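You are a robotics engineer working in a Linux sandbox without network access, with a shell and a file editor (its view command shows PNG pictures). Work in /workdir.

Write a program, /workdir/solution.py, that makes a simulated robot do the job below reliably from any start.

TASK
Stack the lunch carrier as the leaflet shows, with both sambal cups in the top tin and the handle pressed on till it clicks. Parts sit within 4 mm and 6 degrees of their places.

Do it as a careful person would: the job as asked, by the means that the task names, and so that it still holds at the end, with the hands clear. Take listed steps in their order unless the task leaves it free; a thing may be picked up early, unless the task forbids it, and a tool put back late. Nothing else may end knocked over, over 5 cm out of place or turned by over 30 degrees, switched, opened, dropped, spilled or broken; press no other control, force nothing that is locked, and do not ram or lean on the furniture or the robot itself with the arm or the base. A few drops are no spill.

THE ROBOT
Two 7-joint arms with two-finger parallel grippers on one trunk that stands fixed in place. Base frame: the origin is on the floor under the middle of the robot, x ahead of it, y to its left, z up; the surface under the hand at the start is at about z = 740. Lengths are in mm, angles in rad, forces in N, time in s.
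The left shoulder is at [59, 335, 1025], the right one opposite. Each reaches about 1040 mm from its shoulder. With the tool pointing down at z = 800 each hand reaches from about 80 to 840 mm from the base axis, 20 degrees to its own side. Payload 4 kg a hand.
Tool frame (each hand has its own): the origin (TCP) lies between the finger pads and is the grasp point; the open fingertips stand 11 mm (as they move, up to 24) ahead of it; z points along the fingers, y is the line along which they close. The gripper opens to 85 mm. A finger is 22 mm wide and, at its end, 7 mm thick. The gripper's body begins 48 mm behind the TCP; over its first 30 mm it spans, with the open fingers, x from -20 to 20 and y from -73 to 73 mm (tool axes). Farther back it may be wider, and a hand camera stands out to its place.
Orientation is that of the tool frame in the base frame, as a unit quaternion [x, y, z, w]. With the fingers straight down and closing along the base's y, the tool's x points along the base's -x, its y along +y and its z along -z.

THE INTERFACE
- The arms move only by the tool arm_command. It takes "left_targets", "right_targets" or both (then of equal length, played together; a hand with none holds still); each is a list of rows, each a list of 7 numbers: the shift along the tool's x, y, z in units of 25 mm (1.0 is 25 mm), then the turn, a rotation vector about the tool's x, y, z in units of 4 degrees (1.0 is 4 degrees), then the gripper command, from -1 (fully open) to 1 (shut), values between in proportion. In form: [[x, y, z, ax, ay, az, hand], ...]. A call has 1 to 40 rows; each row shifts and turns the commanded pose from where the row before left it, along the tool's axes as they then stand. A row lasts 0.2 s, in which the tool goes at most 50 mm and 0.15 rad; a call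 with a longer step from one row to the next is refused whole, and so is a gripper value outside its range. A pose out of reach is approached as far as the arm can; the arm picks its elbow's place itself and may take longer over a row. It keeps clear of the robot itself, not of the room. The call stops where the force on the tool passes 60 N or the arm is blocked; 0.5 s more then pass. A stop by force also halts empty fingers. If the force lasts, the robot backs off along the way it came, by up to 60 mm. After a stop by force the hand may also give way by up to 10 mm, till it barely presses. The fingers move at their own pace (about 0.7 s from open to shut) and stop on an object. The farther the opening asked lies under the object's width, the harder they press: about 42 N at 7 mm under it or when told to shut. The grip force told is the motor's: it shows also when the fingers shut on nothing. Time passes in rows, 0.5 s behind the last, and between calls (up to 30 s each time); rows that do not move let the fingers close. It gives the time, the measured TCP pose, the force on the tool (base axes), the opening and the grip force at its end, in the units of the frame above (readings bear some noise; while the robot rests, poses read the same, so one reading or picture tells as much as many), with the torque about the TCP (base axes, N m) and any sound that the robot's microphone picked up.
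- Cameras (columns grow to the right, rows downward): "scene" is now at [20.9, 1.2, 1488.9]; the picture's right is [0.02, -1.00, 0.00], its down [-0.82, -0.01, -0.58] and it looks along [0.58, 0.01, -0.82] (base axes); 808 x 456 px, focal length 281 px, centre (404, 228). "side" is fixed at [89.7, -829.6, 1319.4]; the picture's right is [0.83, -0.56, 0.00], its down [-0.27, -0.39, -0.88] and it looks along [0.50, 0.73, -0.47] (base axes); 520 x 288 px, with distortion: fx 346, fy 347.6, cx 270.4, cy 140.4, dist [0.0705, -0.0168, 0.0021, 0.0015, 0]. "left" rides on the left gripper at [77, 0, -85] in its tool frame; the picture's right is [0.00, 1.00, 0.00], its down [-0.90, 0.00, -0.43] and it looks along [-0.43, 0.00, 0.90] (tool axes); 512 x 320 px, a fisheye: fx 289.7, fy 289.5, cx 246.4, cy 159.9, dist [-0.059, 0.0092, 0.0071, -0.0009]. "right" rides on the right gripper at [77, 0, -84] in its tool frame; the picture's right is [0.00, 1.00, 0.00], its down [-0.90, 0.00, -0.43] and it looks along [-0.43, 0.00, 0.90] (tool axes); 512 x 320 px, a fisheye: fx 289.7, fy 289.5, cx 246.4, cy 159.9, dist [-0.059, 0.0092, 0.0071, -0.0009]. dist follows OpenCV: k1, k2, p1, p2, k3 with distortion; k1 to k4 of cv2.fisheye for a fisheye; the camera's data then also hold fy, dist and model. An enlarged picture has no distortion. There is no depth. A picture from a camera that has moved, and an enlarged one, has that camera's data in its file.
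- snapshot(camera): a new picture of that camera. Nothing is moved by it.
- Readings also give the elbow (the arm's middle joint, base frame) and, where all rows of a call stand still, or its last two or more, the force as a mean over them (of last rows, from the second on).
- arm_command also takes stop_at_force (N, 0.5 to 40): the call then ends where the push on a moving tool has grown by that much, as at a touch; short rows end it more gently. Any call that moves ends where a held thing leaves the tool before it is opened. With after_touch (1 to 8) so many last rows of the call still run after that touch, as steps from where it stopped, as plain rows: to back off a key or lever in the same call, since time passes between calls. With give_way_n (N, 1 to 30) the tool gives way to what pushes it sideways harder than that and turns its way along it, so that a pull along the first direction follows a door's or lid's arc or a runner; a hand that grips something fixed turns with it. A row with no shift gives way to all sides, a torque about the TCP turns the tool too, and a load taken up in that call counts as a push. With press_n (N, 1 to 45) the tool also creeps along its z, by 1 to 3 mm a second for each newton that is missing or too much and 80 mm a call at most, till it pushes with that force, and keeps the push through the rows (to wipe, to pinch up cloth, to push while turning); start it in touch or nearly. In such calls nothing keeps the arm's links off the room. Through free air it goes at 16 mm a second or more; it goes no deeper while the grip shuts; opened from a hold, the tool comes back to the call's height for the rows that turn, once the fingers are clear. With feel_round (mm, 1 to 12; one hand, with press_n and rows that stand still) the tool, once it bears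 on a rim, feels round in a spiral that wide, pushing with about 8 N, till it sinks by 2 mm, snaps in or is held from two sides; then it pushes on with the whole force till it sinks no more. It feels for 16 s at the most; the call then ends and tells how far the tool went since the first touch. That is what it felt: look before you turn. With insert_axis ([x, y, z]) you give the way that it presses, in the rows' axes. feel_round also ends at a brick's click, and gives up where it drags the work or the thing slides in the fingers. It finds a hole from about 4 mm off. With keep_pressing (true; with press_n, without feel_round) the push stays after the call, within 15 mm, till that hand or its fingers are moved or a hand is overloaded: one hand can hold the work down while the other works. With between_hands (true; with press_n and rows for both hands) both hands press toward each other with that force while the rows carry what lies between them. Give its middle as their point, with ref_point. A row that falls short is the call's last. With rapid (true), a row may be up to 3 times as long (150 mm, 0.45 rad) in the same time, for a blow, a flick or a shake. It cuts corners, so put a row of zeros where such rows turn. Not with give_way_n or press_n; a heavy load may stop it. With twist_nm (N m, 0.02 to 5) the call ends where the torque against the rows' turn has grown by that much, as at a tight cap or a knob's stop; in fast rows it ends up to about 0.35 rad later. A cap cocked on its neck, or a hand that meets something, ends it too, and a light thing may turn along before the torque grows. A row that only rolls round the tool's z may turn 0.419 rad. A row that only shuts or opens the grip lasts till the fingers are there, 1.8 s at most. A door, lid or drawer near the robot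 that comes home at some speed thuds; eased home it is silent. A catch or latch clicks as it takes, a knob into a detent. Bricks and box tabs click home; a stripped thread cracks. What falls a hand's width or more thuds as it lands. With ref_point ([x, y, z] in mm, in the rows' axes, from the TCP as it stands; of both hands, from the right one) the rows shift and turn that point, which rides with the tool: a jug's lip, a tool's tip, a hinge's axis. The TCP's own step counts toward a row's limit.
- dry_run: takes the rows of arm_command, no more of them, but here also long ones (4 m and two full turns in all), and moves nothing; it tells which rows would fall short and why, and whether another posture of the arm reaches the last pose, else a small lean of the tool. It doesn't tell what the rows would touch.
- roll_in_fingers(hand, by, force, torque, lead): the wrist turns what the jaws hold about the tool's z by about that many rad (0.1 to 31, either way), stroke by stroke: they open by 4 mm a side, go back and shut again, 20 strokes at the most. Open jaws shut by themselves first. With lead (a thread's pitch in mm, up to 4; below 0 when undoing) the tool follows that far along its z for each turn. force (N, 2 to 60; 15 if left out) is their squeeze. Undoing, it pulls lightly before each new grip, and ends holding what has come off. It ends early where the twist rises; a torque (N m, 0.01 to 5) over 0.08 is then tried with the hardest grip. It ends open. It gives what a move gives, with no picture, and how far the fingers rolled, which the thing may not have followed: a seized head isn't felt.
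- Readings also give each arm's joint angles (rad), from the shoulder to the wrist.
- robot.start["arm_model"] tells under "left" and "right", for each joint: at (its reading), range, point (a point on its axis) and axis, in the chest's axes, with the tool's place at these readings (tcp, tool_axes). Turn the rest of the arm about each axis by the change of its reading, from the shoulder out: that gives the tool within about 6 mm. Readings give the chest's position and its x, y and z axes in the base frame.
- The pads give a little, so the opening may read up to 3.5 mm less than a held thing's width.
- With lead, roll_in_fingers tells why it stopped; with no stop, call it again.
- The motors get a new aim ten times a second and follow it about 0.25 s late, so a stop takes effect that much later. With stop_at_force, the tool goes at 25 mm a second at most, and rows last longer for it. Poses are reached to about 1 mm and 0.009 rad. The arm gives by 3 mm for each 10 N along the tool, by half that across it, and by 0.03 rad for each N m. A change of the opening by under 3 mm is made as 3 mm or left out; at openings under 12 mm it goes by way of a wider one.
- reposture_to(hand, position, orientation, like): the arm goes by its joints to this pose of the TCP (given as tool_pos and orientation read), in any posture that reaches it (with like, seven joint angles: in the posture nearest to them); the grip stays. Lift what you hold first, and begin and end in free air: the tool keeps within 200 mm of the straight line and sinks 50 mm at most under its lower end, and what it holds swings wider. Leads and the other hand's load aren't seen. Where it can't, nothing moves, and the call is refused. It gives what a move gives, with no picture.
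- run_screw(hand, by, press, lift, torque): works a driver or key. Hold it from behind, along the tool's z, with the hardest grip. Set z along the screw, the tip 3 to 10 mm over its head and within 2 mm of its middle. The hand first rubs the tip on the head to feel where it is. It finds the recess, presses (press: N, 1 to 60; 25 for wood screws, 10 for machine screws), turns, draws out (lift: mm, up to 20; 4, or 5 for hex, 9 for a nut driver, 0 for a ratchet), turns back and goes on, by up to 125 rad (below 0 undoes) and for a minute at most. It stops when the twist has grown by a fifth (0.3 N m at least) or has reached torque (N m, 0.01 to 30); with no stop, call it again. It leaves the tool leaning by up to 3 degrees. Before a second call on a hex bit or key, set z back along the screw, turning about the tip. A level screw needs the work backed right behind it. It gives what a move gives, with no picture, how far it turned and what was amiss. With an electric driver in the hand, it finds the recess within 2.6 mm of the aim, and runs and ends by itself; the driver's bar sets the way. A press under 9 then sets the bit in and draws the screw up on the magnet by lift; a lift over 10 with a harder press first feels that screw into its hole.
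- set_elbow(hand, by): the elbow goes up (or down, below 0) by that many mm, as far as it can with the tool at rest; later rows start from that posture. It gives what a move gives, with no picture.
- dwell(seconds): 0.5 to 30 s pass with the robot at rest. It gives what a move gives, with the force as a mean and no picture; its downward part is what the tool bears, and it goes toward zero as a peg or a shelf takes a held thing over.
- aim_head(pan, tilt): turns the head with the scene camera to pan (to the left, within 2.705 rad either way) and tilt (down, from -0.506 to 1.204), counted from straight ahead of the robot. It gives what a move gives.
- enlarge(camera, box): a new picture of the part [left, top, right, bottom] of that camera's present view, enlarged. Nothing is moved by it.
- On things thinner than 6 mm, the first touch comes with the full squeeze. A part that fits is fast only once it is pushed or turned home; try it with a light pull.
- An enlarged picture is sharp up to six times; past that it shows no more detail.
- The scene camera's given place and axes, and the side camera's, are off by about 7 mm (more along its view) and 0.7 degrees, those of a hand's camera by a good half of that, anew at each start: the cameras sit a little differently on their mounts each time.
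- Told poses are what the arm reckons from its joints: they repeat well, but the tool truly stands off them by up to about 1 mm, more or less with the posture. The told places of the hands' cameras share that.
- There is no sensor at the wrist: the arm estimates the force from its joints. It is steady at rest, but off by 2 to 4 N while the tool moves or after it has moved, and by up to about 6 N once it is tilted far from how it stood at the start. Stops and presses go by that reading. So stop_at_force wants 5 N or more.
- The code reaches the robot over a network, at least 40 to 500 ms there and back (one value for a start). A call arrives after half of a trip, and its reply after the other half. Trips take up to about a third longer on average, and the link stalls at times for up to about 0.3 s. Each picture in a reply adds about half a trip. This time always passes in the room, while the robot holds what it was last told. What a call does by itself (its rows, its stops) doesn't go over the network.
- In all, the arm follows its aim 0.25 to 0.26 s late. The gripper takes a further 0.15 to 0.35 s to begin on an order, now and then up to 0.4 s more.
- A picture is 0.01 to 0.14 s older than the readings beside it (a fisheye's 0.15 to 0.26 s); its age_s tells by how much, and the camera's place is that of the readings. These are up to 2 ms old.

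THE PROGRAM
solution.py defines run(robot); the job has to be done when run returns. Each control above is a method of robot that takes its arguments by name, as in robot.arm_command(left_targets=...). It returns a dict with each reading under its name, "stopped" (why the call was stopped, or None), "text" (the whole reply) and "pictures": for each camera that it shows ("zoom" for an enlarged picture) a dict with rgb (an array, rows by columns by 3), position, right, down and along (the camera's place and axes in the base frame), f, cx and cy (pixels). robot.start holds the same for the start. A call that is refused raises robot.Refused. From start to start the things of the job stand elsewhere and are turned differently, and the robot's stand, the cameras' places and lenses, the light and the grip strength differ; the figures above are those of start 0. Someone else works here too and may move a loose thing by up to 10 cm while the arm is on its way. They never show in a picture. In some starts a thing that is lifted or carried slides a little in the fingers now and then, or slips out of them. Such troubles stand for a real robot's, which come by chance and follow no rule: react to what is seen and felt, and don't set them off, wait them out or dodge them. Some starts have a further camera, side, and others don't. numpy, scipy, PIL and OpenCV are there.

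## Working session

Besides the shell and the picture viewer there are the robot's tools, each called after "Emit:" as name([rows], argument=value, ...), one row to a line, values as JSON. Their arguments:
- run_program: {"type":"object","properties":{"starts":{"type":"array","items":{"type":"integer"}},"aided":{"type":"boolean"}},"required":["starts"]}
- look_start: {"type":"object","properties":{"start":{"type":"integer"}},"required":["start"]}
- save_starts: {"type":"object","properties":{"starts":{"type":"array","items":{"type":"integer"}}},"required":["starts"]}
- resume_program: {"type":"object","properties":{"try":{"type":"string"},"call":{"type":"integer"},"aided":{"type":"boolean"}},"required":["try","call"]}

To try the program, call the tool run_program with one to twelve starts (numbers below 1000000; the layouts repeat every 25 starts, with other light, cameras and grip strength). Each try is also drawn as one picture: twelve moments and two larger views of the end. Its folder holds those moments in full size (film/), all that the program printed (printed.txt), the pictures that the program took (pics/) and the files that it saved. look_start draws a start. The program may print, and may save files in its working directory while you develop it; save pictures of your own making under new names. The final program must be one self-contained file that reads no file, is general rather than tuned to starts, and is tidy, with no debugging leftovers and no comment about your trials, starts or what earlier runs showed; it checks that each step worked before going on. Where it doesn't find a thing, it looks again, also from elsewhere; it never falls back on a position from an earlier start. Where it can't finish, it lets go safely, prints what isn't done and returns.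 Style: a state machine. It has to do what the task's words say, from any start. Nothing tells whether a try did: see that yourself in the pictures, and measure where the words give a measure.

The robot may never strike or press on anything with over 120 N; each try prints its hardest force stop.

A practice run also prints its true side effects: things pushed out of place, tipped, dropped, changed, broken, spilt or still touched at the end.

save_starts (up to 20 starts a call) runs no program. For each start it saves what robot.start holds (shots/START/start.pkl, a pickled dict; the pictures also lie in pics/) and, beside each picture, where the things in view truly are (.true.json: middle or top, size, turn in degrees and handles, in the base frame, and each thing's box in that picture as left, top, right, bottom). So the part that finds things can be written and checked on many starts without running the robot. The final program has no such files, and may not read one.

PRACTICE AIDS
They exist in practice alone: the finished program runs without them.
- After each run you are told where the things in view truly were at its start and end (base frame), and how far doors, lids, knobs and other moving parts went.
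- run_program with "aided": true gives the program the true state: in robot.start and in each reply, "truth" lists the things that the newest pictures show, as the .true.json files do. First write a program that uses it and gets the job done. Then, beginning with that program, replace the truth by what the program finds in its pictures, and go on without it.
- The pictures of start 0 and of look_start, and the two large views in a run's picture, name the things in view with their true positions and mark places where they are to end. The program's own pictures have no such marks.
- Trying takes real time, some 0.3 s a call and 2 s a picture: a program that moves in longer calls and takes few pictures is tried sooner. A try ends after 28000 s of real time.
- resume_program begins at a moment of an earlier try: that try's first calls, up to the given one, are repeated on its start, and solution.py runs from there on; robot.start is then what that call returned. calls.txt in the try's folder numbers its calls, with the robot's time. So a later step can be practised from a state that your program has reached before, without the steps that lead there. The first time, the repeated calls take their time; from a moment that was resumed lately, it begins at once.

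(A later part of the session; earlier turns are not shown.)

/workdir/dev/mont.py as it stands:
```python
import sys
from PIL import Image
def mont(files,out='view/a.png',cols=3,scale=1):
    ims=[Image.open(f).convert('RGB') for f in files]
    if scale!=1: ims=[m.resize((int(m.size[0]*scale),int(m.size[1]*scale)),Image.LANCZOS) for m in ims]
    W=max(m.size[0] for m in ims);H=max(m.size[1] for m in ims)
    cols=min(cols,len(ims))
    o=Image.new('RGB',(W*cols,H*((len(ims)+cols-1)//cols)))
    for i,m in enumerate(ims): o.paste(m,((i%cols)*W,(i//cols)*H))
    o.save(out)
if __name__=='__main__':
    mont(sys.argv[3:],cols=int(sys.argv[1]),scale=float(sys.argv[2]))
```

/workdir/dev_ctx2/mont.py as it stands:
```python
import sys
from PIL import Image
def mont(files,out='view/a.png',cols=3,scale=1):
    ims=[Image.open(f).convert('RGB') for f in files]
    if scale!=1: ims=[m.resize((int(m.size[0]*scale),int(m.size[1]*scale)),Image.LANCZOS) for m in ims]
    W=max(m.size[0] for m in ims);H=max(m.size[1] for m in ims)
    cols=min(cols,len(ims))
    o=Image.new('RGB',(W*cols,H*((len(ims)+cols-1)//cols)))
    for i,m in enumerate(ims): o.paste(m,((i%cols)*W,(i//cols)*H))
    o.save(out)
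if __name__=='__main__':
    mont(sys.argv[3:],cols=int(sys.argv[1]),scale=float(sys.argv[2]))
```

Emit:
run_program(starts=[1012,1013,1014,1015,1016,1017,1018,1019,1020,1021,1022,1023])

```text
start 1012: the program ran to its end; ended at 629 s after 265 calls; force stops 0; side effects: none; picture: runs/030_start1012/film.png
truly, at the start (base frame, mm): lunch carrier frame middle [498.0, 73.0, 863.0], turned -3.0 degrees; green lunch tin middle [685.0, -126.0, 763.0], turned 179.0 degrees; yellow lunch tin middle [492.0, 444.0, 763.0], turned 174.0 degrees; blue lunch tin middle [495.0, -94.0, 763.0], turned 3.0 degrees; pink lunch tin middle [707.0, 248.0, 763.0], turned -166.0 degrees; cream lunch tin middle [439.0, 273.0, 763.0], turned -27.0 degrees; sambal cup middle [592.0, -477.0, 753.0], turned 26.0 degrees; sambal cup middle [828.0, -438.0, 753.0], turned -32.0 degrees; lunch carrier lid middle [515.0, -329.0, 756.0], turned -169.0 degrees; lunch carrier handle middle [753.0, 459.0, 749.0], turned -132.0 degrees
truly, at the end (base frame, mm): lunch carrier frame middle [498.0, 73.0, 863.0], turned -3.0 degrees; green lunch tin middle [498.0, 73.0, 767.0], turned 178.0 degrees; yellow lunch tin middle [497.0, 73.0, 809.0], turned 177.0 degrees; blue lunch tin middle [497.0, 73.0, 851.0], turned -3.0 degrees; pink lunch tin middle [497.0, 74.0, 893.0], turned 177.0 degrees; cream lunch tin middle [497.0, 73.0, 935.0], turned -3.0 degrees; sambal cup middle [468.0, 75.0, 932.0], turned 114.0 degrees; sambal cup middle [528.0, 71.0, 932.0], turned -35.0 degrees; lunch carrier lid middle [499.0, 73.0, 968.0], turned 97.0 degrees; lunch carrier handle middle [498.0, 73.0, 1003.0], turned -3.0 degrees
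The lunch carrier is stacked and its handle has clicked.

start 1013: the program ran to its end; ended at 602 s after 277 calls; force stops 0; side effects: none; picture: runs/030_start1013/film.png
truly, at the start (base frame, mm): lunch carrier frame middle [635.0, -85.0, 863.0], turned 163.0 degrees; green lunch tin middle [673.0, -288.0, 763.0], turned 93.0 degrees; yellow lunch tin middle [476.0, 275.0, 763.0], turned -97.0 degrees; blue lunch tin middle [438.0, -258.0, 763.0], turned 2.0 degrees; pink lunch tin middle [645.0, 159.0, 763.0], turned -86.0 degrees; cream lunch tin middle [399.0, 30.0, 763.0], turned 134.0 degrees; sambal cup middle [803.0, -404.0, 753.0], turned 9.0 degrees; sambal cup middle [552.0, -238.0, 753.0], turned 90.0 degrees; lunch carrier lid middle [476.0, -464.0, 756.0], turned -80.0 degrees; lunch carrier handle middle [707.0, 375.0, 749.0], turned 99.0 degrees
truly, at the end (base frame, mm): lunch carrier frame middle [635.0, -85.0, 863.0], turned 163.0 degrees; green lunch tin middle [634.0, -85.0, 767.0], turned 163.0 degrees; yellow lunch tin middle [636.0, -86.0, 809.0], turned 163.0 degrees; blue lunch tin middle [635.0, -86.0, 851.0], turned 163.0 degrees; pink lunch tin middle [635.0, -85.0, 893.0], turned 163.0 degrees; cream lunch tin middle [635.0, -86.0, 935.0], turned 162.0 degrees; sambal cup middle [664.0, -95.0, 932.0], turned -9.0 degrees; sambal cup middle [607.0, -76.0, 932.0], turned 117.0 degrees; lunch carrier lid middle [636.0, -86.0, 968.0], turned -9.0 degrees; lunch carrier handle middle [635.0, -85.0, 1003.0], turned -17.0 degrees
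end, finish: reposture_to was refused: it found no way there; nothing moved
The lunch carrier is stacked and its handle has clicked.

start 1014: the program ran to its end; ended at 732 s after 295 calls; force stops 0; side effects: none; picture: runs/030_start1014/film.png
truly, at the start (base frame, mm): lunch carrier frame middle [699.0, -90.0, 863.0], turned -2.0 degrees; green lunch tin middle [766.0, -456.0, 763.0], turned -92.0 degrees; yellow lunch tin middle [518.0, 228.0, 763.0], turned 28.0 degrees; blue lunch tin middle [518.0, -278.0, 763.0], turned -126.0 degrees; pink lunch tin middle [711.0, 223.0, 763.0], turned -170.0 degrees; cream lunch tin middle [468.0, -29.0, 763.0], turned -47.0 degrees; sambal cup middle [678.0, -214.0, 753.0], turned 28.0 degrees; sambal cup middle [649.0, -392.0, 753.0], turned 87.0 degrees; lunch carrier lid middle [513.0, -567.0, 756.0], turned -108.0 degrees; lunch carrier handle middle [751.0, 413.0, 749.0], turned -131.0 degrees
truly, at the end (base frame, mm): lunch carrier frame middle [650.0, -123.0, 863.0], turned -2.0 degrees; green lunch tin middle [649.0, -122.0, 767.0], turned -1.0 degrees; yellow lunch tin middle [650.0, -124.0, 809.0], turned -2.0 degrees; blue lunch tin middle [650.0, -122.0, 851.0], turned -1.0 degrees; pink lunch tin middle [650.0, -124.0, 893.0], turned 178.0 degrees; cream lunch tin middle [651.0, -123.0, 935.0], turned -1.0 degrees; sambal cup middle [623.0, -122.0, 932.0], turned -154.0 degrees; sambal cup middle [681.0, -124.0, 932.0], turned 84.0 degrees; lunch carrier lid middle [652.0, -124.0, 968.0], turned -94.0 degrees; lunch carrier handle middle [650.0, -123.0, 1003.0], turned -2.0 degrees
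green, measure: the carrier is not where it was last seen
The lunch carrier is stacked and its handle has clicked.

start 1015: the program ran to its end; ended at 798 s after 326 calls; force stops 0; side effects: none; picture: runs/030_start1015/film.png
truly, at the start (base frame, mm): lunch carrier frame middle [655.0, 0.0, 863.0], turned 8.0 degrees; green lunch tin middle [693.0, -226.0, 763.0], turned -89.0 degrees; yellow lunch tin middle [477.0, 334.0, 763.0], turned 80.0 degrees; blue lunch tin middle [498.0, -204.0, 763.0], turned 71.0 degrees; pink lunch tin middle [689.0, 210.0, 763.0], turned 51.0 degrees; cream lunch tin middle [472.0, 88.0, 763.0], turned 90.0 degrees; sambal cup middle [759.0, -379.0, 753.0], turned -88.0 degrees; sambal cup middle [848.0, -504.0, 753.0], turned 18.0 degrees; lunch carrier lid middle [581.0, -496.0, 756.0], turned -51.0 degrees; lunch carrier handle middle [815.0, 406.0, 749.0], turned 34.0 degrees
truly, at the end (base frame, mm): lunch carrier frame middle [656.0, -3.0, 863.0], turned 8.0 degrees; green lunch tin middle [656.0, -4.0, 767.0], turned 8.0 degrees; yellow lunch tin middle [656.0, -4.0, 809.0], turned 8.0 degrees; blue lunch tin middle [656.0, -3.0, 851.0], turned -172.0 degrees; pink lunch tin middle [656.0, -3.0, 893.0], turned 9.0 degrees; cream lunch tin middle [657.0, -4.0, 935.0], turned 8.0 degrees; sambal cup middle [688.0, 0.0, 932.0], turned -76.0 degrees; sambal cup middle [629.0, -8.0, 932.0], turned 25.0 degrees; lunch carrier lid middle [657.0, -3.0, 968.0], turned 47.0 degrees; lunch carrier handle middle [656.0, -3.0, 1003.0], turned -172.0 degrees
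blue, look: it is not where it was last seen
handle, carry: the left arm was stopped in row 16 (left hand): the held thing left the tool; the commanded pose is now the measured one
The lunch carrier is stacked and its handle has clicked.

start 1016: the program ran to its end; ended at 724 s after 304 calls; force stops 0; side effects: none; picture: runs/030_start1016/film.png
truly, at the start (base frame, mm): lunch carrier frame middle [687.0, 76.0, 863.0], turned -112.0 degrees; green lunch tin middle [698.0, -137.0, 763.0], turned -5.0 degrees; yellow lunch tin middle [449.0, 500.0, 763.0], turned -111.0 degrees; blue lunch tin middle [517.0, -162.0, 763.0], turned 115.0 degrees; pink lunch tin middle [448.0, 55.0, 763.0], turned -106.0 degrees; cream lunch tin middle [503.0, 298.0, 763.0], turned 100.0 degrees; sambal cup middle [836.0, -363.0, 753.0], turned 180.0 degrees; sambal cup middle [512.0, -398.0, 753.0], turned 61.0 degrees; lunch carrier lid middle [619.0, -331.0, 756.0], turned -180.0 degrees; lunch carrier handle middle [717.0, 435.0, 749.0], turned -32.0 degrees
truly, at the end (base frame, mm): lunch carrier frame middle [659.0, 95.0, 863.0], turned -111.0 degrees; green lunch tin middle [659.0, 96.0, 767.0], turned 69.0 degrees; yellow lunch tin middle [658.0, 95.0, 809.0], turned -111.0 degrees; blue lunch tin middle [659.0, 94.0, 851.0], turned 69.0 degrees; pink lunch tin middle [659.0, 95.0, 893.0], turned -110.0 degrees; cream lunch tin middle [659.0, 95.0, 935.0], turned 69.0 degrees; sambal cup middle [650.0, 69.0, 932.0], turned -155.0 degrees; sambal cup middle [670.0, 121.0, 932.0], turned -51.0 degrees; lunch carrier lid middle [659.0, 95.0, 968.0], turned -127.0 degrees; lunch carrier handle middle [659.0, 95.0, 1003.0], turned 69.0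 degrees
pink, align: it is not seen in the fingers
The lunch carrier is stacked and its handle has clicked.

start 1017: the program ran to its end; ended at 710 s after 276 calls; force stops 0; side effects: none; picture: runs/030_start1017/film.png
truly, at the start (base frame, mm): lunch carrier frame middle [654.0, -120.0, 863.0], turned 56.0 degrees; green lunch tin middle [619.0, -300.0, 763.0], turned -4.0 degrees; yellow lunch tin middle [500.0, 352.0, 763.0], turned 69.0 degrees; blue lunch tin middle [433.0, -220.0, 763.0], turned -55.0 degrees; pink lunch tin middle [670.0, 64.0, 763.0], turned 6.0 degrees; cream lunch tin middle [442.0, 101.0, 763.0], turned -147.0 degrees; sambal cup middle [606.0, -634.0, 753.0], turned 145.0 degrees; sambal cup middle [434.0, -518.0, 753.0], turned 150.0 degrees; lunch carrier lid middle [553.0, -466.0, 756.0], turned 86.0 degrees; lunch carrier handle middle [756.0, 268.0, 749.0], turned -124.0 degrees
truly, at the end (base frame, mm): lunch carrier frame middle [655.0, -120.0, 863.0], turned 56.0 degrees; green lunch tin middle [655.0, -120.0, 767.0], turned -124.0 degrees; yellow lunch tin middle [656.0, -120.0, 809.0], turned 55.0 degrees; blue lunch tin middle [656.0, -120.0, 851.0], turned 56.0 degrees; pink lunch tin middle [656.0, -119.0, 893.0], turned 56.0 degrees; cream lunch tin middle [656.0, -119.0, 935.0], turned 56.0 degrees; sambal cup middle [672.0, -94.0, 932.0], turned 156.0 degrees; sambal cup middle [639.0, -144.0, 932.0], turned 161.0 degrees; lunch carrier lid middle [655.0, -119.0, 968.0], turned -36.0 degrees; lunch carrier handle middle [655.0, -120.0, 1003.0], turned 56.0 degrees
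The lunch carrier is stacked and its handle has clicked.

start 1018: the program ran to its end; ended at 650 s after 291 calls; force stops 0; side effects: none; picture: runs/030_start1018/film.png
truly, at the start (base frame, mm): lunch carrier frame middle [390.0, 194.0, 863.0], turned -11.0 degrees; green lunch tin middle [588.0, -247.0, 763.0], turned 169.0 degrees; yellow lunch tin middle [476.0, 420.0, 763.0], turned 83.0 degrees; blue lunch tin middle [393.0, -331.0, 763.0], turned 134.0 degrees; pink lunch tin middle [707.0, 306.0, 763.0], turned -93.0 degrees; cream lunch tin middle [432.0, -69.0, 763.0], turned 90.0 degrees; sambal cup middle [545.0, -373.0, 753.0], turned -180.0 degrees; sambal cup middle [686.0, -485.0, 753.0], turned -175.0 degrees; lunch carrier lid middle [430.0, -524.0, 756.0], turned -168.0 degrees; lunch carrier handle middle [600.0, 107.0, 749.0], turned -116.0 degrees
truly, at the end (base frame, mm): lunch carrier frame middle [390.0, 194.0, 863.0], turned -11.0 degrees; green lunch tin middle [390.0, 193.0, 767.0], turned 169.0 degrees; yellow lunch tin middle [389.0, 194.0, 809.0], turned 169.0 degrees; blue lunch tin middle [390.0, 195.0, 851.0], turned -12.0 degrees; pink lunch tin middle [389.0, 194.0, 893.0], turned -10.0 degrees; cream lunch tin middle [389.0, 195.0, 935.0], turned 169.0 degrees; sambal cup middle [416.0, 189.0, 932.0], turned -146.0 degrees; sambal cup middle [361.0, 201.0, 932.0], turned -95.0 degrees; lunch carrier lid middle [389.0, 196.0, 968.0], turned -60.0 degrees; lunch carrier handle middle [390.0, 194.0, 1003.0], turned 169.0 degrees
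yellow, look: it is not where it was last seen
cream, carry: the left arm was stopped in row 13 (left hand): the held thing left the tool; the commanded pose is now the measured one
The lunch carrier is stacked and its handle has clicked.

start 1019: the program ran to its end; ended at 878 s after 309 calls; force stops 0; side effects: none; picture: runs/030_start1019/film.png
truly, at the start (base frame, mm): lunch carrier frame middle [710.0, 104.0, 863.0], turned -117.0 degrees; green lunch tin middle [663.0, -132.0, 763.0], turned 146.0 degrees; yellow lunch tin middle [543.0, 521.0, 763.0], turned -144.0 degrees; blue lunch tin middle [440.0, -46.0, 763.0], turned -10.0 degrees; pink lunch tin middle [707.0, 315.0, 763.0], turned 161.0 degrees; cream lunch tin middle [470.0, 193.0, 763.0], turned 46.0 degrees; sambal cup middle [561.0, -383.0, 753.0], turned 55.0 degrees; sambal cup middle [732.0, -400.0, 753.0], turned 99.0 degrees; lunch carrier lid middle [484.0, -203.0, 756.0], turned -172.0 degrees; lunch carrier handle middle [839.0, 506.0, 749.0], turned 87.0 degrees
truly, at the end (base frame, mm): lunch carrier frame middle [630.0, 150.0, 863.0], turned -118.0 degrees; green lunch tin middle [630.0, 151.0, 767.0], turned -118.0 degrees; yellow lunch tin middle [631.0, 150.0, 809.0], turned -118.0 degrees; blue lunch tin middle [630.0, 150.0, 851.0], turned 62.0 degrees; pink lunch tin middle [630.0, 150.0, 893.0], turned -118.0 degrees; cream lunch tin middle [631.0, 150.0, 935.0], turned 62.0 degrees; sambal cup middle [618.0, 125.0, 932.0], turned 80.0 degrees; sambal cup middle [645.0, 176.0, 932.0], turned 115.0 degrees; lunch carrier lid middle [630.0, 151.0, 968.0], turned -139.0 degrees; lunch carrier handle middle [691.0, 74.0, 749.0], turned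 -137.0 degrees
green, measure: the carrier is not where it was last seen
handle, take: the left arm was stopped in row 7 (left hand): the held thing left the tool; the commanded pose is now the measured one
handle, carry: the left arm was stopped in row 26 (left hand): the held thing left the tool; the commanded pose is now the measured one
handle, choose: no arm can bring it to the carrier
handle, choose: no arm can bring it to the carrier
handle, choose: no arm can bring it to the carrier
handle, choose: no arm can bring it to the carrier
handle, choose: no arm can bring it to the carrier
handle, choose: no arm can bring it to the carrier
handle, choose: no arm can bring it to the carrier
Not done: handle

start 1020: the program ran to its end; ended at 601 s after 275 calls; force stops 0; side effects: none; picture: runs/030_start1020/film.png
truly, at the start (base frame, mm): lunch carrier frame middle [496.0, 14.0, 863.0], turned -101.0 degrees; green lunch tin middle [597.0, -216.0, 763.0], turned 3.0 degrees; yellow lunch tin middle [427.0, 427.0, 763.0], turned -177.0 degrees; blue lunch tin middle [406.0, -178.0, 763.0], turned 170.0 degrees; pink lunch tin middle [573.0, 217.0, 763.0], turned 60.0 degrees; cream lunch tin middle [400.0, 218.0, 763.0], turned -93.0 degrees; sambal cup middle [807.0, -255.0, 753.0], turned 42.0 degrees; sambal cup middle [654.0, -346.0, 753.0], turned -11.0 degrees; lunch carrier lid middle [403.0, -465.0, 756.0], turned 108.0 degrees; lunch carrier handle middle [644.0, 453.0, 749.0], turned 66.0 degrees
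truly, at the end (base frame, mm): lunch carrier frame middle [497.0, 14.0, 863.0], turned -103.0 degrees; green lunch tin middle [496.0, 14.0, 767.0], turned 77.0 degrees; yellow lunch tin middle [497.0, 15.0, 809.0], turned -103.0 degrees; blue lunch tin middle [496.0, 14.0, 851.0], turned 77.0 degrees; pink lunch tin middle [496.0, 14.0, 893.0], turned 78.0 degrees; cream lunch tin middle [497.0, 14.0, 935.0], turned 78.0 degrees; sambal cup middle [503.0, 42.0, 932.0], turned 75.0 degrees; sambal cup middle [492.0, -14.0, 932.0], turned 21.0 degrees; lunch carrier lid middle [496.0, 14.0, 968.0], turned 126.0 degrees; lunch carrier handle middle [497.0, 14.0, 1003.0], turned 78.0 degrees
The lunch carrier is stacked and its handle has clicked.

start 1021: the program ran to its end; ended at 606 s after 275 calls; force stops 0; side effects: none; picture: runs/030_start1021/film.png
truly, at the start (base frame, mm): lunch carrier frame middle [463.0, 0.0, 863.0], turned 88.0 degrees; green lunch tin middle [649.0, -101.0, 763.0], turned 81.0 degrees; yellow lunch tin middle [444.0, 402.0, 763.0], turned 131.0 degrees; blue lunch tin middle [458.0, -233.0, 763.0], turned -87.0 degrees; pink lunch tin middle [774.0, 319.0, 763.0], turned 82.0 degrees; cream lunch tin middle [431.0, 192.0, 763.0], turned -146.0 degrees; sambal cup middle [614.0, -347.0, 753.0], turned 96.0 degrees; sambal cup middle [615.0, -439.0, 753.0], turned 100.0 degrees; lunch carrier lid middle [439.0, -465.0, 756.0], turned -84.0 degrees; lunch carrier handle middle [603.0, 310.0, 749.0], turned 102.0 degrees
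truly, at the end (base frame, mm): lunch carrier frame middle [464.0, 0.0, 863.0], turned 88.0 degrees; green lunch tin middle [465.0, 0.0, 767.0], turned 88.0 degrees; yellow lunch tin middle [464.0, 0.0, 809.0], turned 88.0 degrees; blue lunch tin middle [465.0, 0.0, 851.0], turned -92.0 degrees; pink lunch tin middle [464.0, -1.0, 893.0], turned 88.0 degrees; cream lunch tin middle [464.0, -1.0, 935.0], turned -92.0 degrees; sambal cup middle [466.0, 29.0, 932.0], turned 139.0 degrees; sambal cup middle [464.0, -29.0, 932.0], turned 144.0 degrees; lunch carrier lid middle [463.0, 0.0, 968.0], turned 4.0 degrees; lunch carrier handle middle [464.0, 0.0, 1003.0], turned 88.0 degrees
green, look: it is not where it was last seen
The lunch carrier is stacked and its handle has clicked.

start 1022: the program ran to its end; ended at 658 s after 272 calls; force stops 0; side effects: none; picture: runs/030_start1022/film.png
truly, at the start (base frame, mm): lunch carrier frame middle [595.0, 72.0, 863.0], turned 174.0 degrees; green lunch tin middle [706.0, -111.0, 763.0], turned 103.0 degrees; yellow lunch tin middle [535.0, 464.0, 763.0], turned 30.0 degrees; blue lunch tin middle [522.0, -122.0, 763.0], turned -111.0 degrees; pink lunch tin middle [756.0, 392.0, 763.0], turned -1.0 degrees; cream lunch tin middle [487.0, 281.0, 763.0], turned -86.0 degrees; sambal cup middle [733.0, 146.0, 753.0], turned -90.0 degrees; sambal cup middle [718.0, -277.0, 753.0], turned -53.0 degrees; lunch carrier lid middle [576.0, -332.0, 756.0], turned -121.0 degrees; lunch carrier handle middle [790.0, 573.0, 749.0], turned -108.0 degrees
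truly, at the end (base frame, mm): lunch carrier frame middle [595.0, 73.0, 863.0], turned 174.0 degrees; green lunch tin middle [595.0, 73.0, 767.0], turned 174.0 degrees; yellow lunch tin middle [595.0, 73.0, 809.0], turned -6.0 degrees; blue lunch tin middle [595.0, 72.0, 851.0], turned 174.0 degrees; pink lunch tin middle [594.0, 73.0, 893.0], turned -6.0 degrees; cream lunch tin middle [595.0, 72.0, 935.0], turned 174.0 degrees; sambal cup middle [567.0, 75.0, 932.0], turned -96.0 degrees; sambal cup middle [625.0, 69.0, 932.0], turned -59.0 degrees; lunch carrier lid middle [595.0, 72.0, 968.0], turned 114.0 degrees; lunch carrier handle middle [595.0, 73.0, 1003.0], turned -6.0 degrees
The lunch carrier is stacked and its handle has clicked.

start 1023: the program ran to its end; ended at 763 s after 321 calls; force stops 0; side effects: none; picture: runs/030_start1023/film.png
truly, at the start (base frame, mm): lunch carrier frame middle [546.0, 40.0, 863.0], turned -178.0 degrees; green lunch tin middle [564.0, -149.0, 763.0], turned -106.0 degrees; yellow lunch tin middle [419.0, 420.0, 763.0], turned 12.0 degrees; blue lunch tin middle [399.0, -153.0, 763.0], turned 85.0 degrees; pink lunch tin middle [605.0, 196.0, 763.0], turned -170.0 degrees; cream lunch tin middle [377.0, 154.0, 763.0], turned 110.0 degrees; sambal cup middle [741.0, -248.0, 753.0], turned -83.0 degrees; sambal cup middle [550.0, -332.0, 753.0], turned -169.0 degrees; lunch carrier lid middle [402.0, -389.0, 756.0], turned 142.0 degrees; lunch carrier handle middle [646.0, 390.0, 749.0], turned -118.0 degrees; lunch carrier leaflet middle [826.0, 35.0, 873.0], turned -93.0 degrees
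truly, at the end (base frame, mm): lunch carrier frame middle [542.0, 47.0, 863.0], turned -180.0 degrees; green lunch tin middle [542.0, 46.0, 767.0], turned -179.0 degrees; yellow lunch tin middle [542.0, 48.0, 809.0], turned 0.0 degrees; blue lunch tin middle [543.0, 47.0, 851.0], turned -179.0 degrees; pink lunch tin middle [542.0, 46.0, 893.0], turned -179.0 degrees; cream lunch tin middle [543.0, 46.0, 935.0], turned 180.0 degrees; sambal cup middle [514.0, 47.0, 932.0], turned -82.0 degrees; sambal cup middle [569.0, 45.0, 932.0], turned -124.0 degrees; lunch carrier lid middle [543.0, 45.0, 968.0], turned -133.0 degrees; lunch carrier handle middle [542.0, 47.0, 1003.0], turned 0.0 degrees
green, take: the left arm was stopped in row 7 (left hand): the held thing left the tool; the commanded pose is now the measured one
green, look: it is not where it was last seen
lid, take: the right arm was stopped in row 7 (right hand): the held thing left the tool; the commanded pose is now the measured one
The lunch carrier is stacked and its handle has clicked.
```

```bash
cd /workdir
ls runs/030_start1019 runs/030_start1019/film; cat runs/030_start1019/printed.txt; tail -42 runs/030_start1019/calls.txt | tr '\n' ';'; ls runs/030_start1019/pics | grep png | tail -24 | tr '\n' ' '
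```

```text
runs/030_start1019:
calls.txt
film
film.png
pics
printed.txt
solution.py

runs/030_start1019/film:
00_0s.png
01_32s.png
02_71s.png
03_101s.png
04_144s.png
05_186s.png
06_263s.png
07_349s.png
08_441s.png
09_548s.png
10_720s.png
11_878s.png
green, measure: the carrier is not where it was last seen
handle, take: the left arm was stopped in row 7 (left hand): the held thing left the tool; the commanded pose is now the measured one
handle, carry: the left arm was stopped in row 26 (left hand): the held thing left the tool; the commanded pose is now the measured one
handle, choose: no arm can bring it to the carrier
handle, choose: no arm can bring it to the carrier
handle, choose: no arm can bring it to the carrier
handle, choose: no arm can bring it to the carrier
handle, choose: no arm can bring it to the carrier
handle, choose: no arm can bring it to the carrier
handle, choose: no arm can bring it to the carrier
Not done: handle
268 750.4 s arm_command;269 750.9 s enlarge;270 752.8 s arm_command;271 755.9 s arm_command;272 757.6 s arm_command;273 759.9 s arm_command;274 761.7 s arm_command;275 764.2 s arm_command;276 771.2 s arm_command;277 771.8 s enlarge;278 772.8 s enlarge;279 782.7 s arm_command;280 783.3 s enlarge;281 789.1 s arm_command;282 796.2 s arm_command;283 796.9 s enlarge;284 799.9 s arm_command;285 800.5 s enlarge;286 802.7 s arm_command;287 805.9 s arm_command;288 807.9 s arm_command;289 810.3 s arm_command;290 811.0 s enlarge;291 817.5 s arm_command;292 819.3 s arm_command;293 821.7 s arm_command;294 826.6 s arm_command;295 829.6 s reposture_to;296 830.1 s enlarge;297 831.0 s enlarge;298 837.9 s enlarge;299 838.8 s enlarge;300 845.6 s enlarge;301 846.4 s enlarge;302 853.0 s enlarge;303 853.8 s enlarge;304 861.2 s enlarge;305 862.0 s enlarge;306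 868.9 s enlarge;307 869.9 s enlarge;308 876.7 s enlarge;309 877.6 s enlarge;306_zoom.png 307_zoom.png 309_zoom.png 311_zoom.png 320_zoom.png 321_zoom.png 323_zoom.png 326_zoom.png 328_zoom.png 334_zoom.png 340_zoom.png 341_zoom.png 342_zoom.png 343_zoom.png 344_zoom.png 346_zoom.png 347_zoom.png 348_zoom.png 349_zoom.png 350_zoom.png 351_zoom.png 352_zoom.png 353_zoom.png 354_zoom.png 
```

View /workdir/runs/030_start1019/film.png

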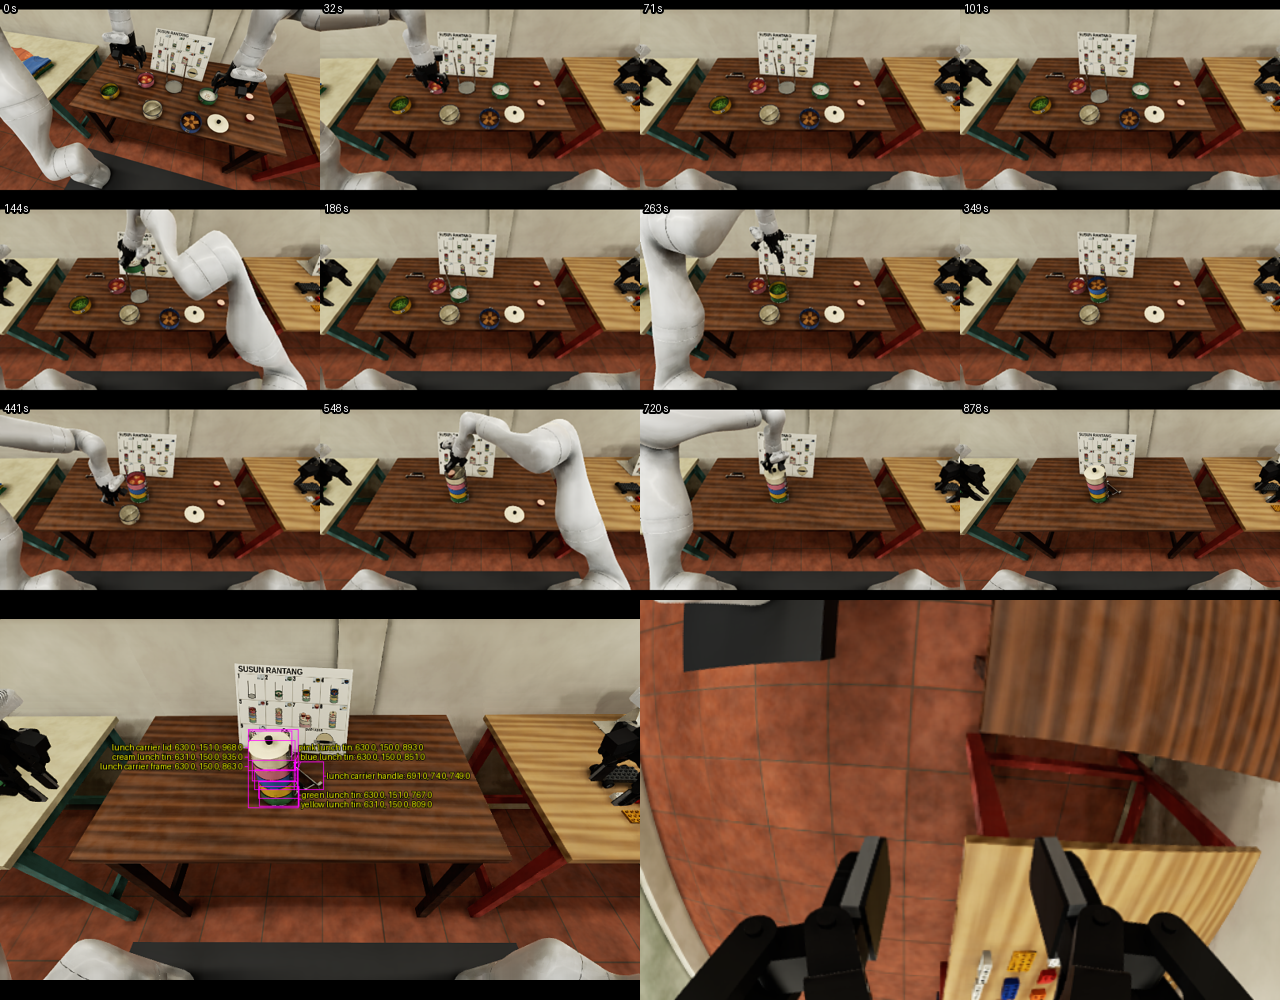

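View /workdir/runs/030_start1013/film.png

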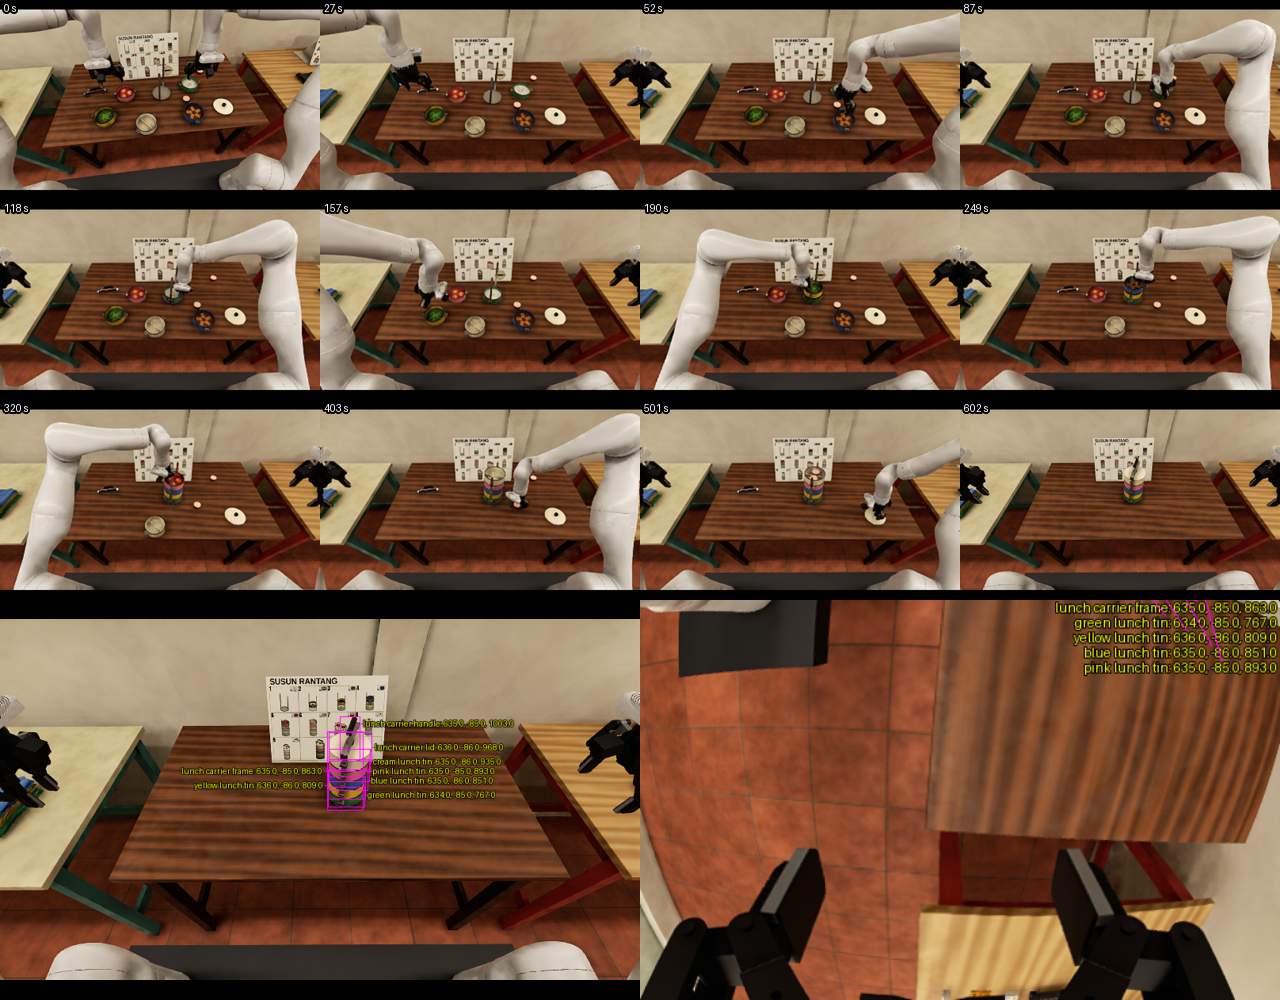

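```bash
cd /workdir && python3 dev/mont.py 2 0.9 runs/030_start1019/pics/353_zoom.png runs/030_start1019/pics/354_zoom.png runs/030_start1019/pics/328_zoom.png runs/030_start1019/pics/334_zoom.png; cat dev/tv.py | head -40; cat dev/tplan.py | head -50; ls shots | head -40 | tr '\n' ' '; ls dev
```

```text
import pickle,json,time,sys,re
exec(open('dev/p0_head.py').read()+open('dev/p1_motion.py').read()+open('dev/p2_vision.py').read())
np.set_printoptions(suppress=True,linewidth=160)
def truth_pose(t):
    n=t['name']; x,y,z=t['centre']
    if 'handle' in n:
        if t['tilt']>45: T=resting('handle',x,y,t['yaw']); T[2,3]=z-1.2
        else: T=pose(x,y,z,t['yaw'])
        T[:2,3]+=24*T[:2,2]
        if t['tilt']<=45: T[2,3]+=24
        return 'handle',T
    n=[k for k in TINS+('cup','lid','frame','leaflet') if k in n][0]
    if n=='leaflet': return n,None
    T=resting(n,x,y,t['yaw']); T[2,3]+=(t['foot_top_z'][0]+t['foot_top_z'][1])/2-TABLE-{'frame':123.5,'cup':13.5,'lid':16}.get(n,23)
    return n,T
def draw(view,rgb,fits,tag='',s=1):
    im=cv2.resize(rgb[...,::-1],None,fx=s,fy=s,interpolation=cv2.INTER_CUBIC).copy()
    for f in fits:
        for v,pts,found,nrm,st in f.matches:
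            if v is not view: continue
            uv=v.project(apply(f.pose,pts)); d=np.abs(((uv-found)*nrm).sum(1))
            for p,k,e in zip(uv,st,d): cv2.circle(im,tuple(np.rint(((p+0.5)*s-0.5)*16).astype(int)),14,(0,255,0) if k>0.3 and e<1.5 else (0,0,255),-1,shift=4)
    cv2.putText(im,tag,(3,14),0,0.5,(0,255,255)); return im
def grid(ims,cols,out='view/a.png'):
    H=max(i.shape[0] for i in ims);W=max(i.shape[1] for i in ims)
    ims=[np.pad(i,((0,H-i.shape[0]),(0,W-i.shape[1]),(0,0))) for i in ims]
    while len(ims)%cols: ims.append(0*ims[0])
    cv2.imwrite(out,np.vstack([np.hstack(ims[i:i+cols]) for i in range(0,len(ims),cols)]))
def near_truth(e,n,P):
    c=[truth_pose(t) for t in e['truth']]; c=[T for k,T in c if k==n.split()[0]]
    return min(c,key=lambda T:np.linalg.norm(T[:3,3]-P))
import pickle,json,time,sys
exec(open('dev/p0_head.py').read()+open('dev/p1_motion.py').read()+open('dev/p2_vision.py').read())
class FR:
    def __init__(s,d): s.start=d
def truth_pose(t):
    n=t['name']; x,y,z=t['centre']
    if 'handle' in n:
        T=resting('handle',x,y,t['yaw']); T[:2,3]+=24*T[:2,2]; return 'handle',T
    n=[k for k in TINS+('cup','lid','frame') if k in n][0]
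    return n,resting(n,x,y,t['yaw'])
def setup(s,rng=None):
    d=pickle.load(open(f'shots/{s}/start.pkl','rb')); link=Link(FR(d)); hands=[Hand(link,'left'),Hand(link,'right')]
    w=World(); c=0; w.leaflet=find_leaflet(View(d['pictures']['scene']))
    for t in json.load(open(f'shots/{s}/pics/000_scene.true.json'))['things']:
        if 'leaflet' in t['name']: continue
        if rng: t['yaw']=rng.uniform(-180,180)
        n,T=truth_pose(t)
        if n=='cup': c+=1; n=f'cup {c}'
        if n=='frame': w.frame=T
        else: w.loose[n]=T
    w.known_table=[T[:2,3] for T in w.loose.values()]
    return link,hands,w
def put(link,h,q,T):
    link.state[h.side+'_joint angles']=q; link.state[h.side+'_tool_pos']=T[:3,3]; link.state[h.side+'_orientation']=Rotation.from_matrix(T[:3,:3]).as_quat()
def goto(link,w,h,T,body,wo=()):
    r=w.route(h,h.joints,h.pose,T,body,w.obstacles(wo))
    if r is None: return False
    put(link,h,r[1],T); return True
def straight(link,h,T):
    r=h.chain.follow(h.joints,line(h.pose,T))
    if r is None: print('NO LINE'); return
    put(link,h,r[0],T)
if __name__=='__main__':
  rng=np.random.default_rng(int(sys.argv[1])) if int(sys.argv[1]) else None
  for s in eval(sys.argv[2]):
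    link,hands,w=setup(s,rng); out=f'{s}:'; t0=time.time()
    for h in hands: goto(link,w,h,h.home,gripper_outline(85)); h.home_joints=h.joints
    for n in ORDER:
        for k in range(2):
            p=w.plan(hands,n,w.loose[n],w.ends(n)) or w.plan_relay(hands,n,w.loose[n])
            if p is None: out+=f' {n}=FAIL'; w.stacked[n]=seat_of(n); del w.loose[n]; break
            h=p.hand; pick=w.loose[n]@pose(heading=p.turn)@p.grasp.tool
            goto(link,w,h,w.look_pose(h,n,w.loose[n],pick),gripper_outline(p.grasp.opening)); goto(link,w,h,backed(pick),gripper_outline(p.grasp.opening)); straight(link,h,pick)
            over=w.hover(n,p.end,p.relay)@p.grasp.tool
            goto(link,w,h,over,w.carried(n,p.grasp),(n,)); straight(link,h,p.end@p.grasp.tool); straight(link,h,over)
            out+=f" {n[:2]}{'>' if p.relay else '='}{h.side[0]}{p.cost:.1f}"
            if p.relay: w.loose[n]=p.end
            else:
                w.stacked[n]=seat_of(n); del w.loose[n]
                if n=='green':
0 1 10 11 12 13 14 15 16 17 18 19 2 20 21 22 23 24 3 4 5 6 7 8 9 calls.py
debug.py
e1.py
e2.py
e3.py
e4.py
e5.py
final.py
kin.py
lib0.py
mont.py
p0_head.py
p1_motion.py
p2_vision.py
p3_job.py
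s1.py
s2.py
s3.py
s4.py
s5.py
sec.py
shots
showlog.py
slides.py
slips.py
stats.py
t1.py
t10.py
t11.py
t12.py
t13.py
t14.py
t15.py
t16.py
t17.py
t18.py
t19.py
t2.py
t20.py
t21.py
t22.py
t23.py
t24.py
t25.py
t26.py
t27.py
t28.py
t29.py
t3.py
t30.py
t31.py
t32.py
t33.py
t4.py
t5.py
t6.py
t7.py
t8.py
t9.py
tc.py
tf.py
tf2.py
tf3.py
tipstat.py
tplan.py
tr.py
tv.py
tv1.py
x1.py
x2.py
x3.py
x4.py
x5.py
```

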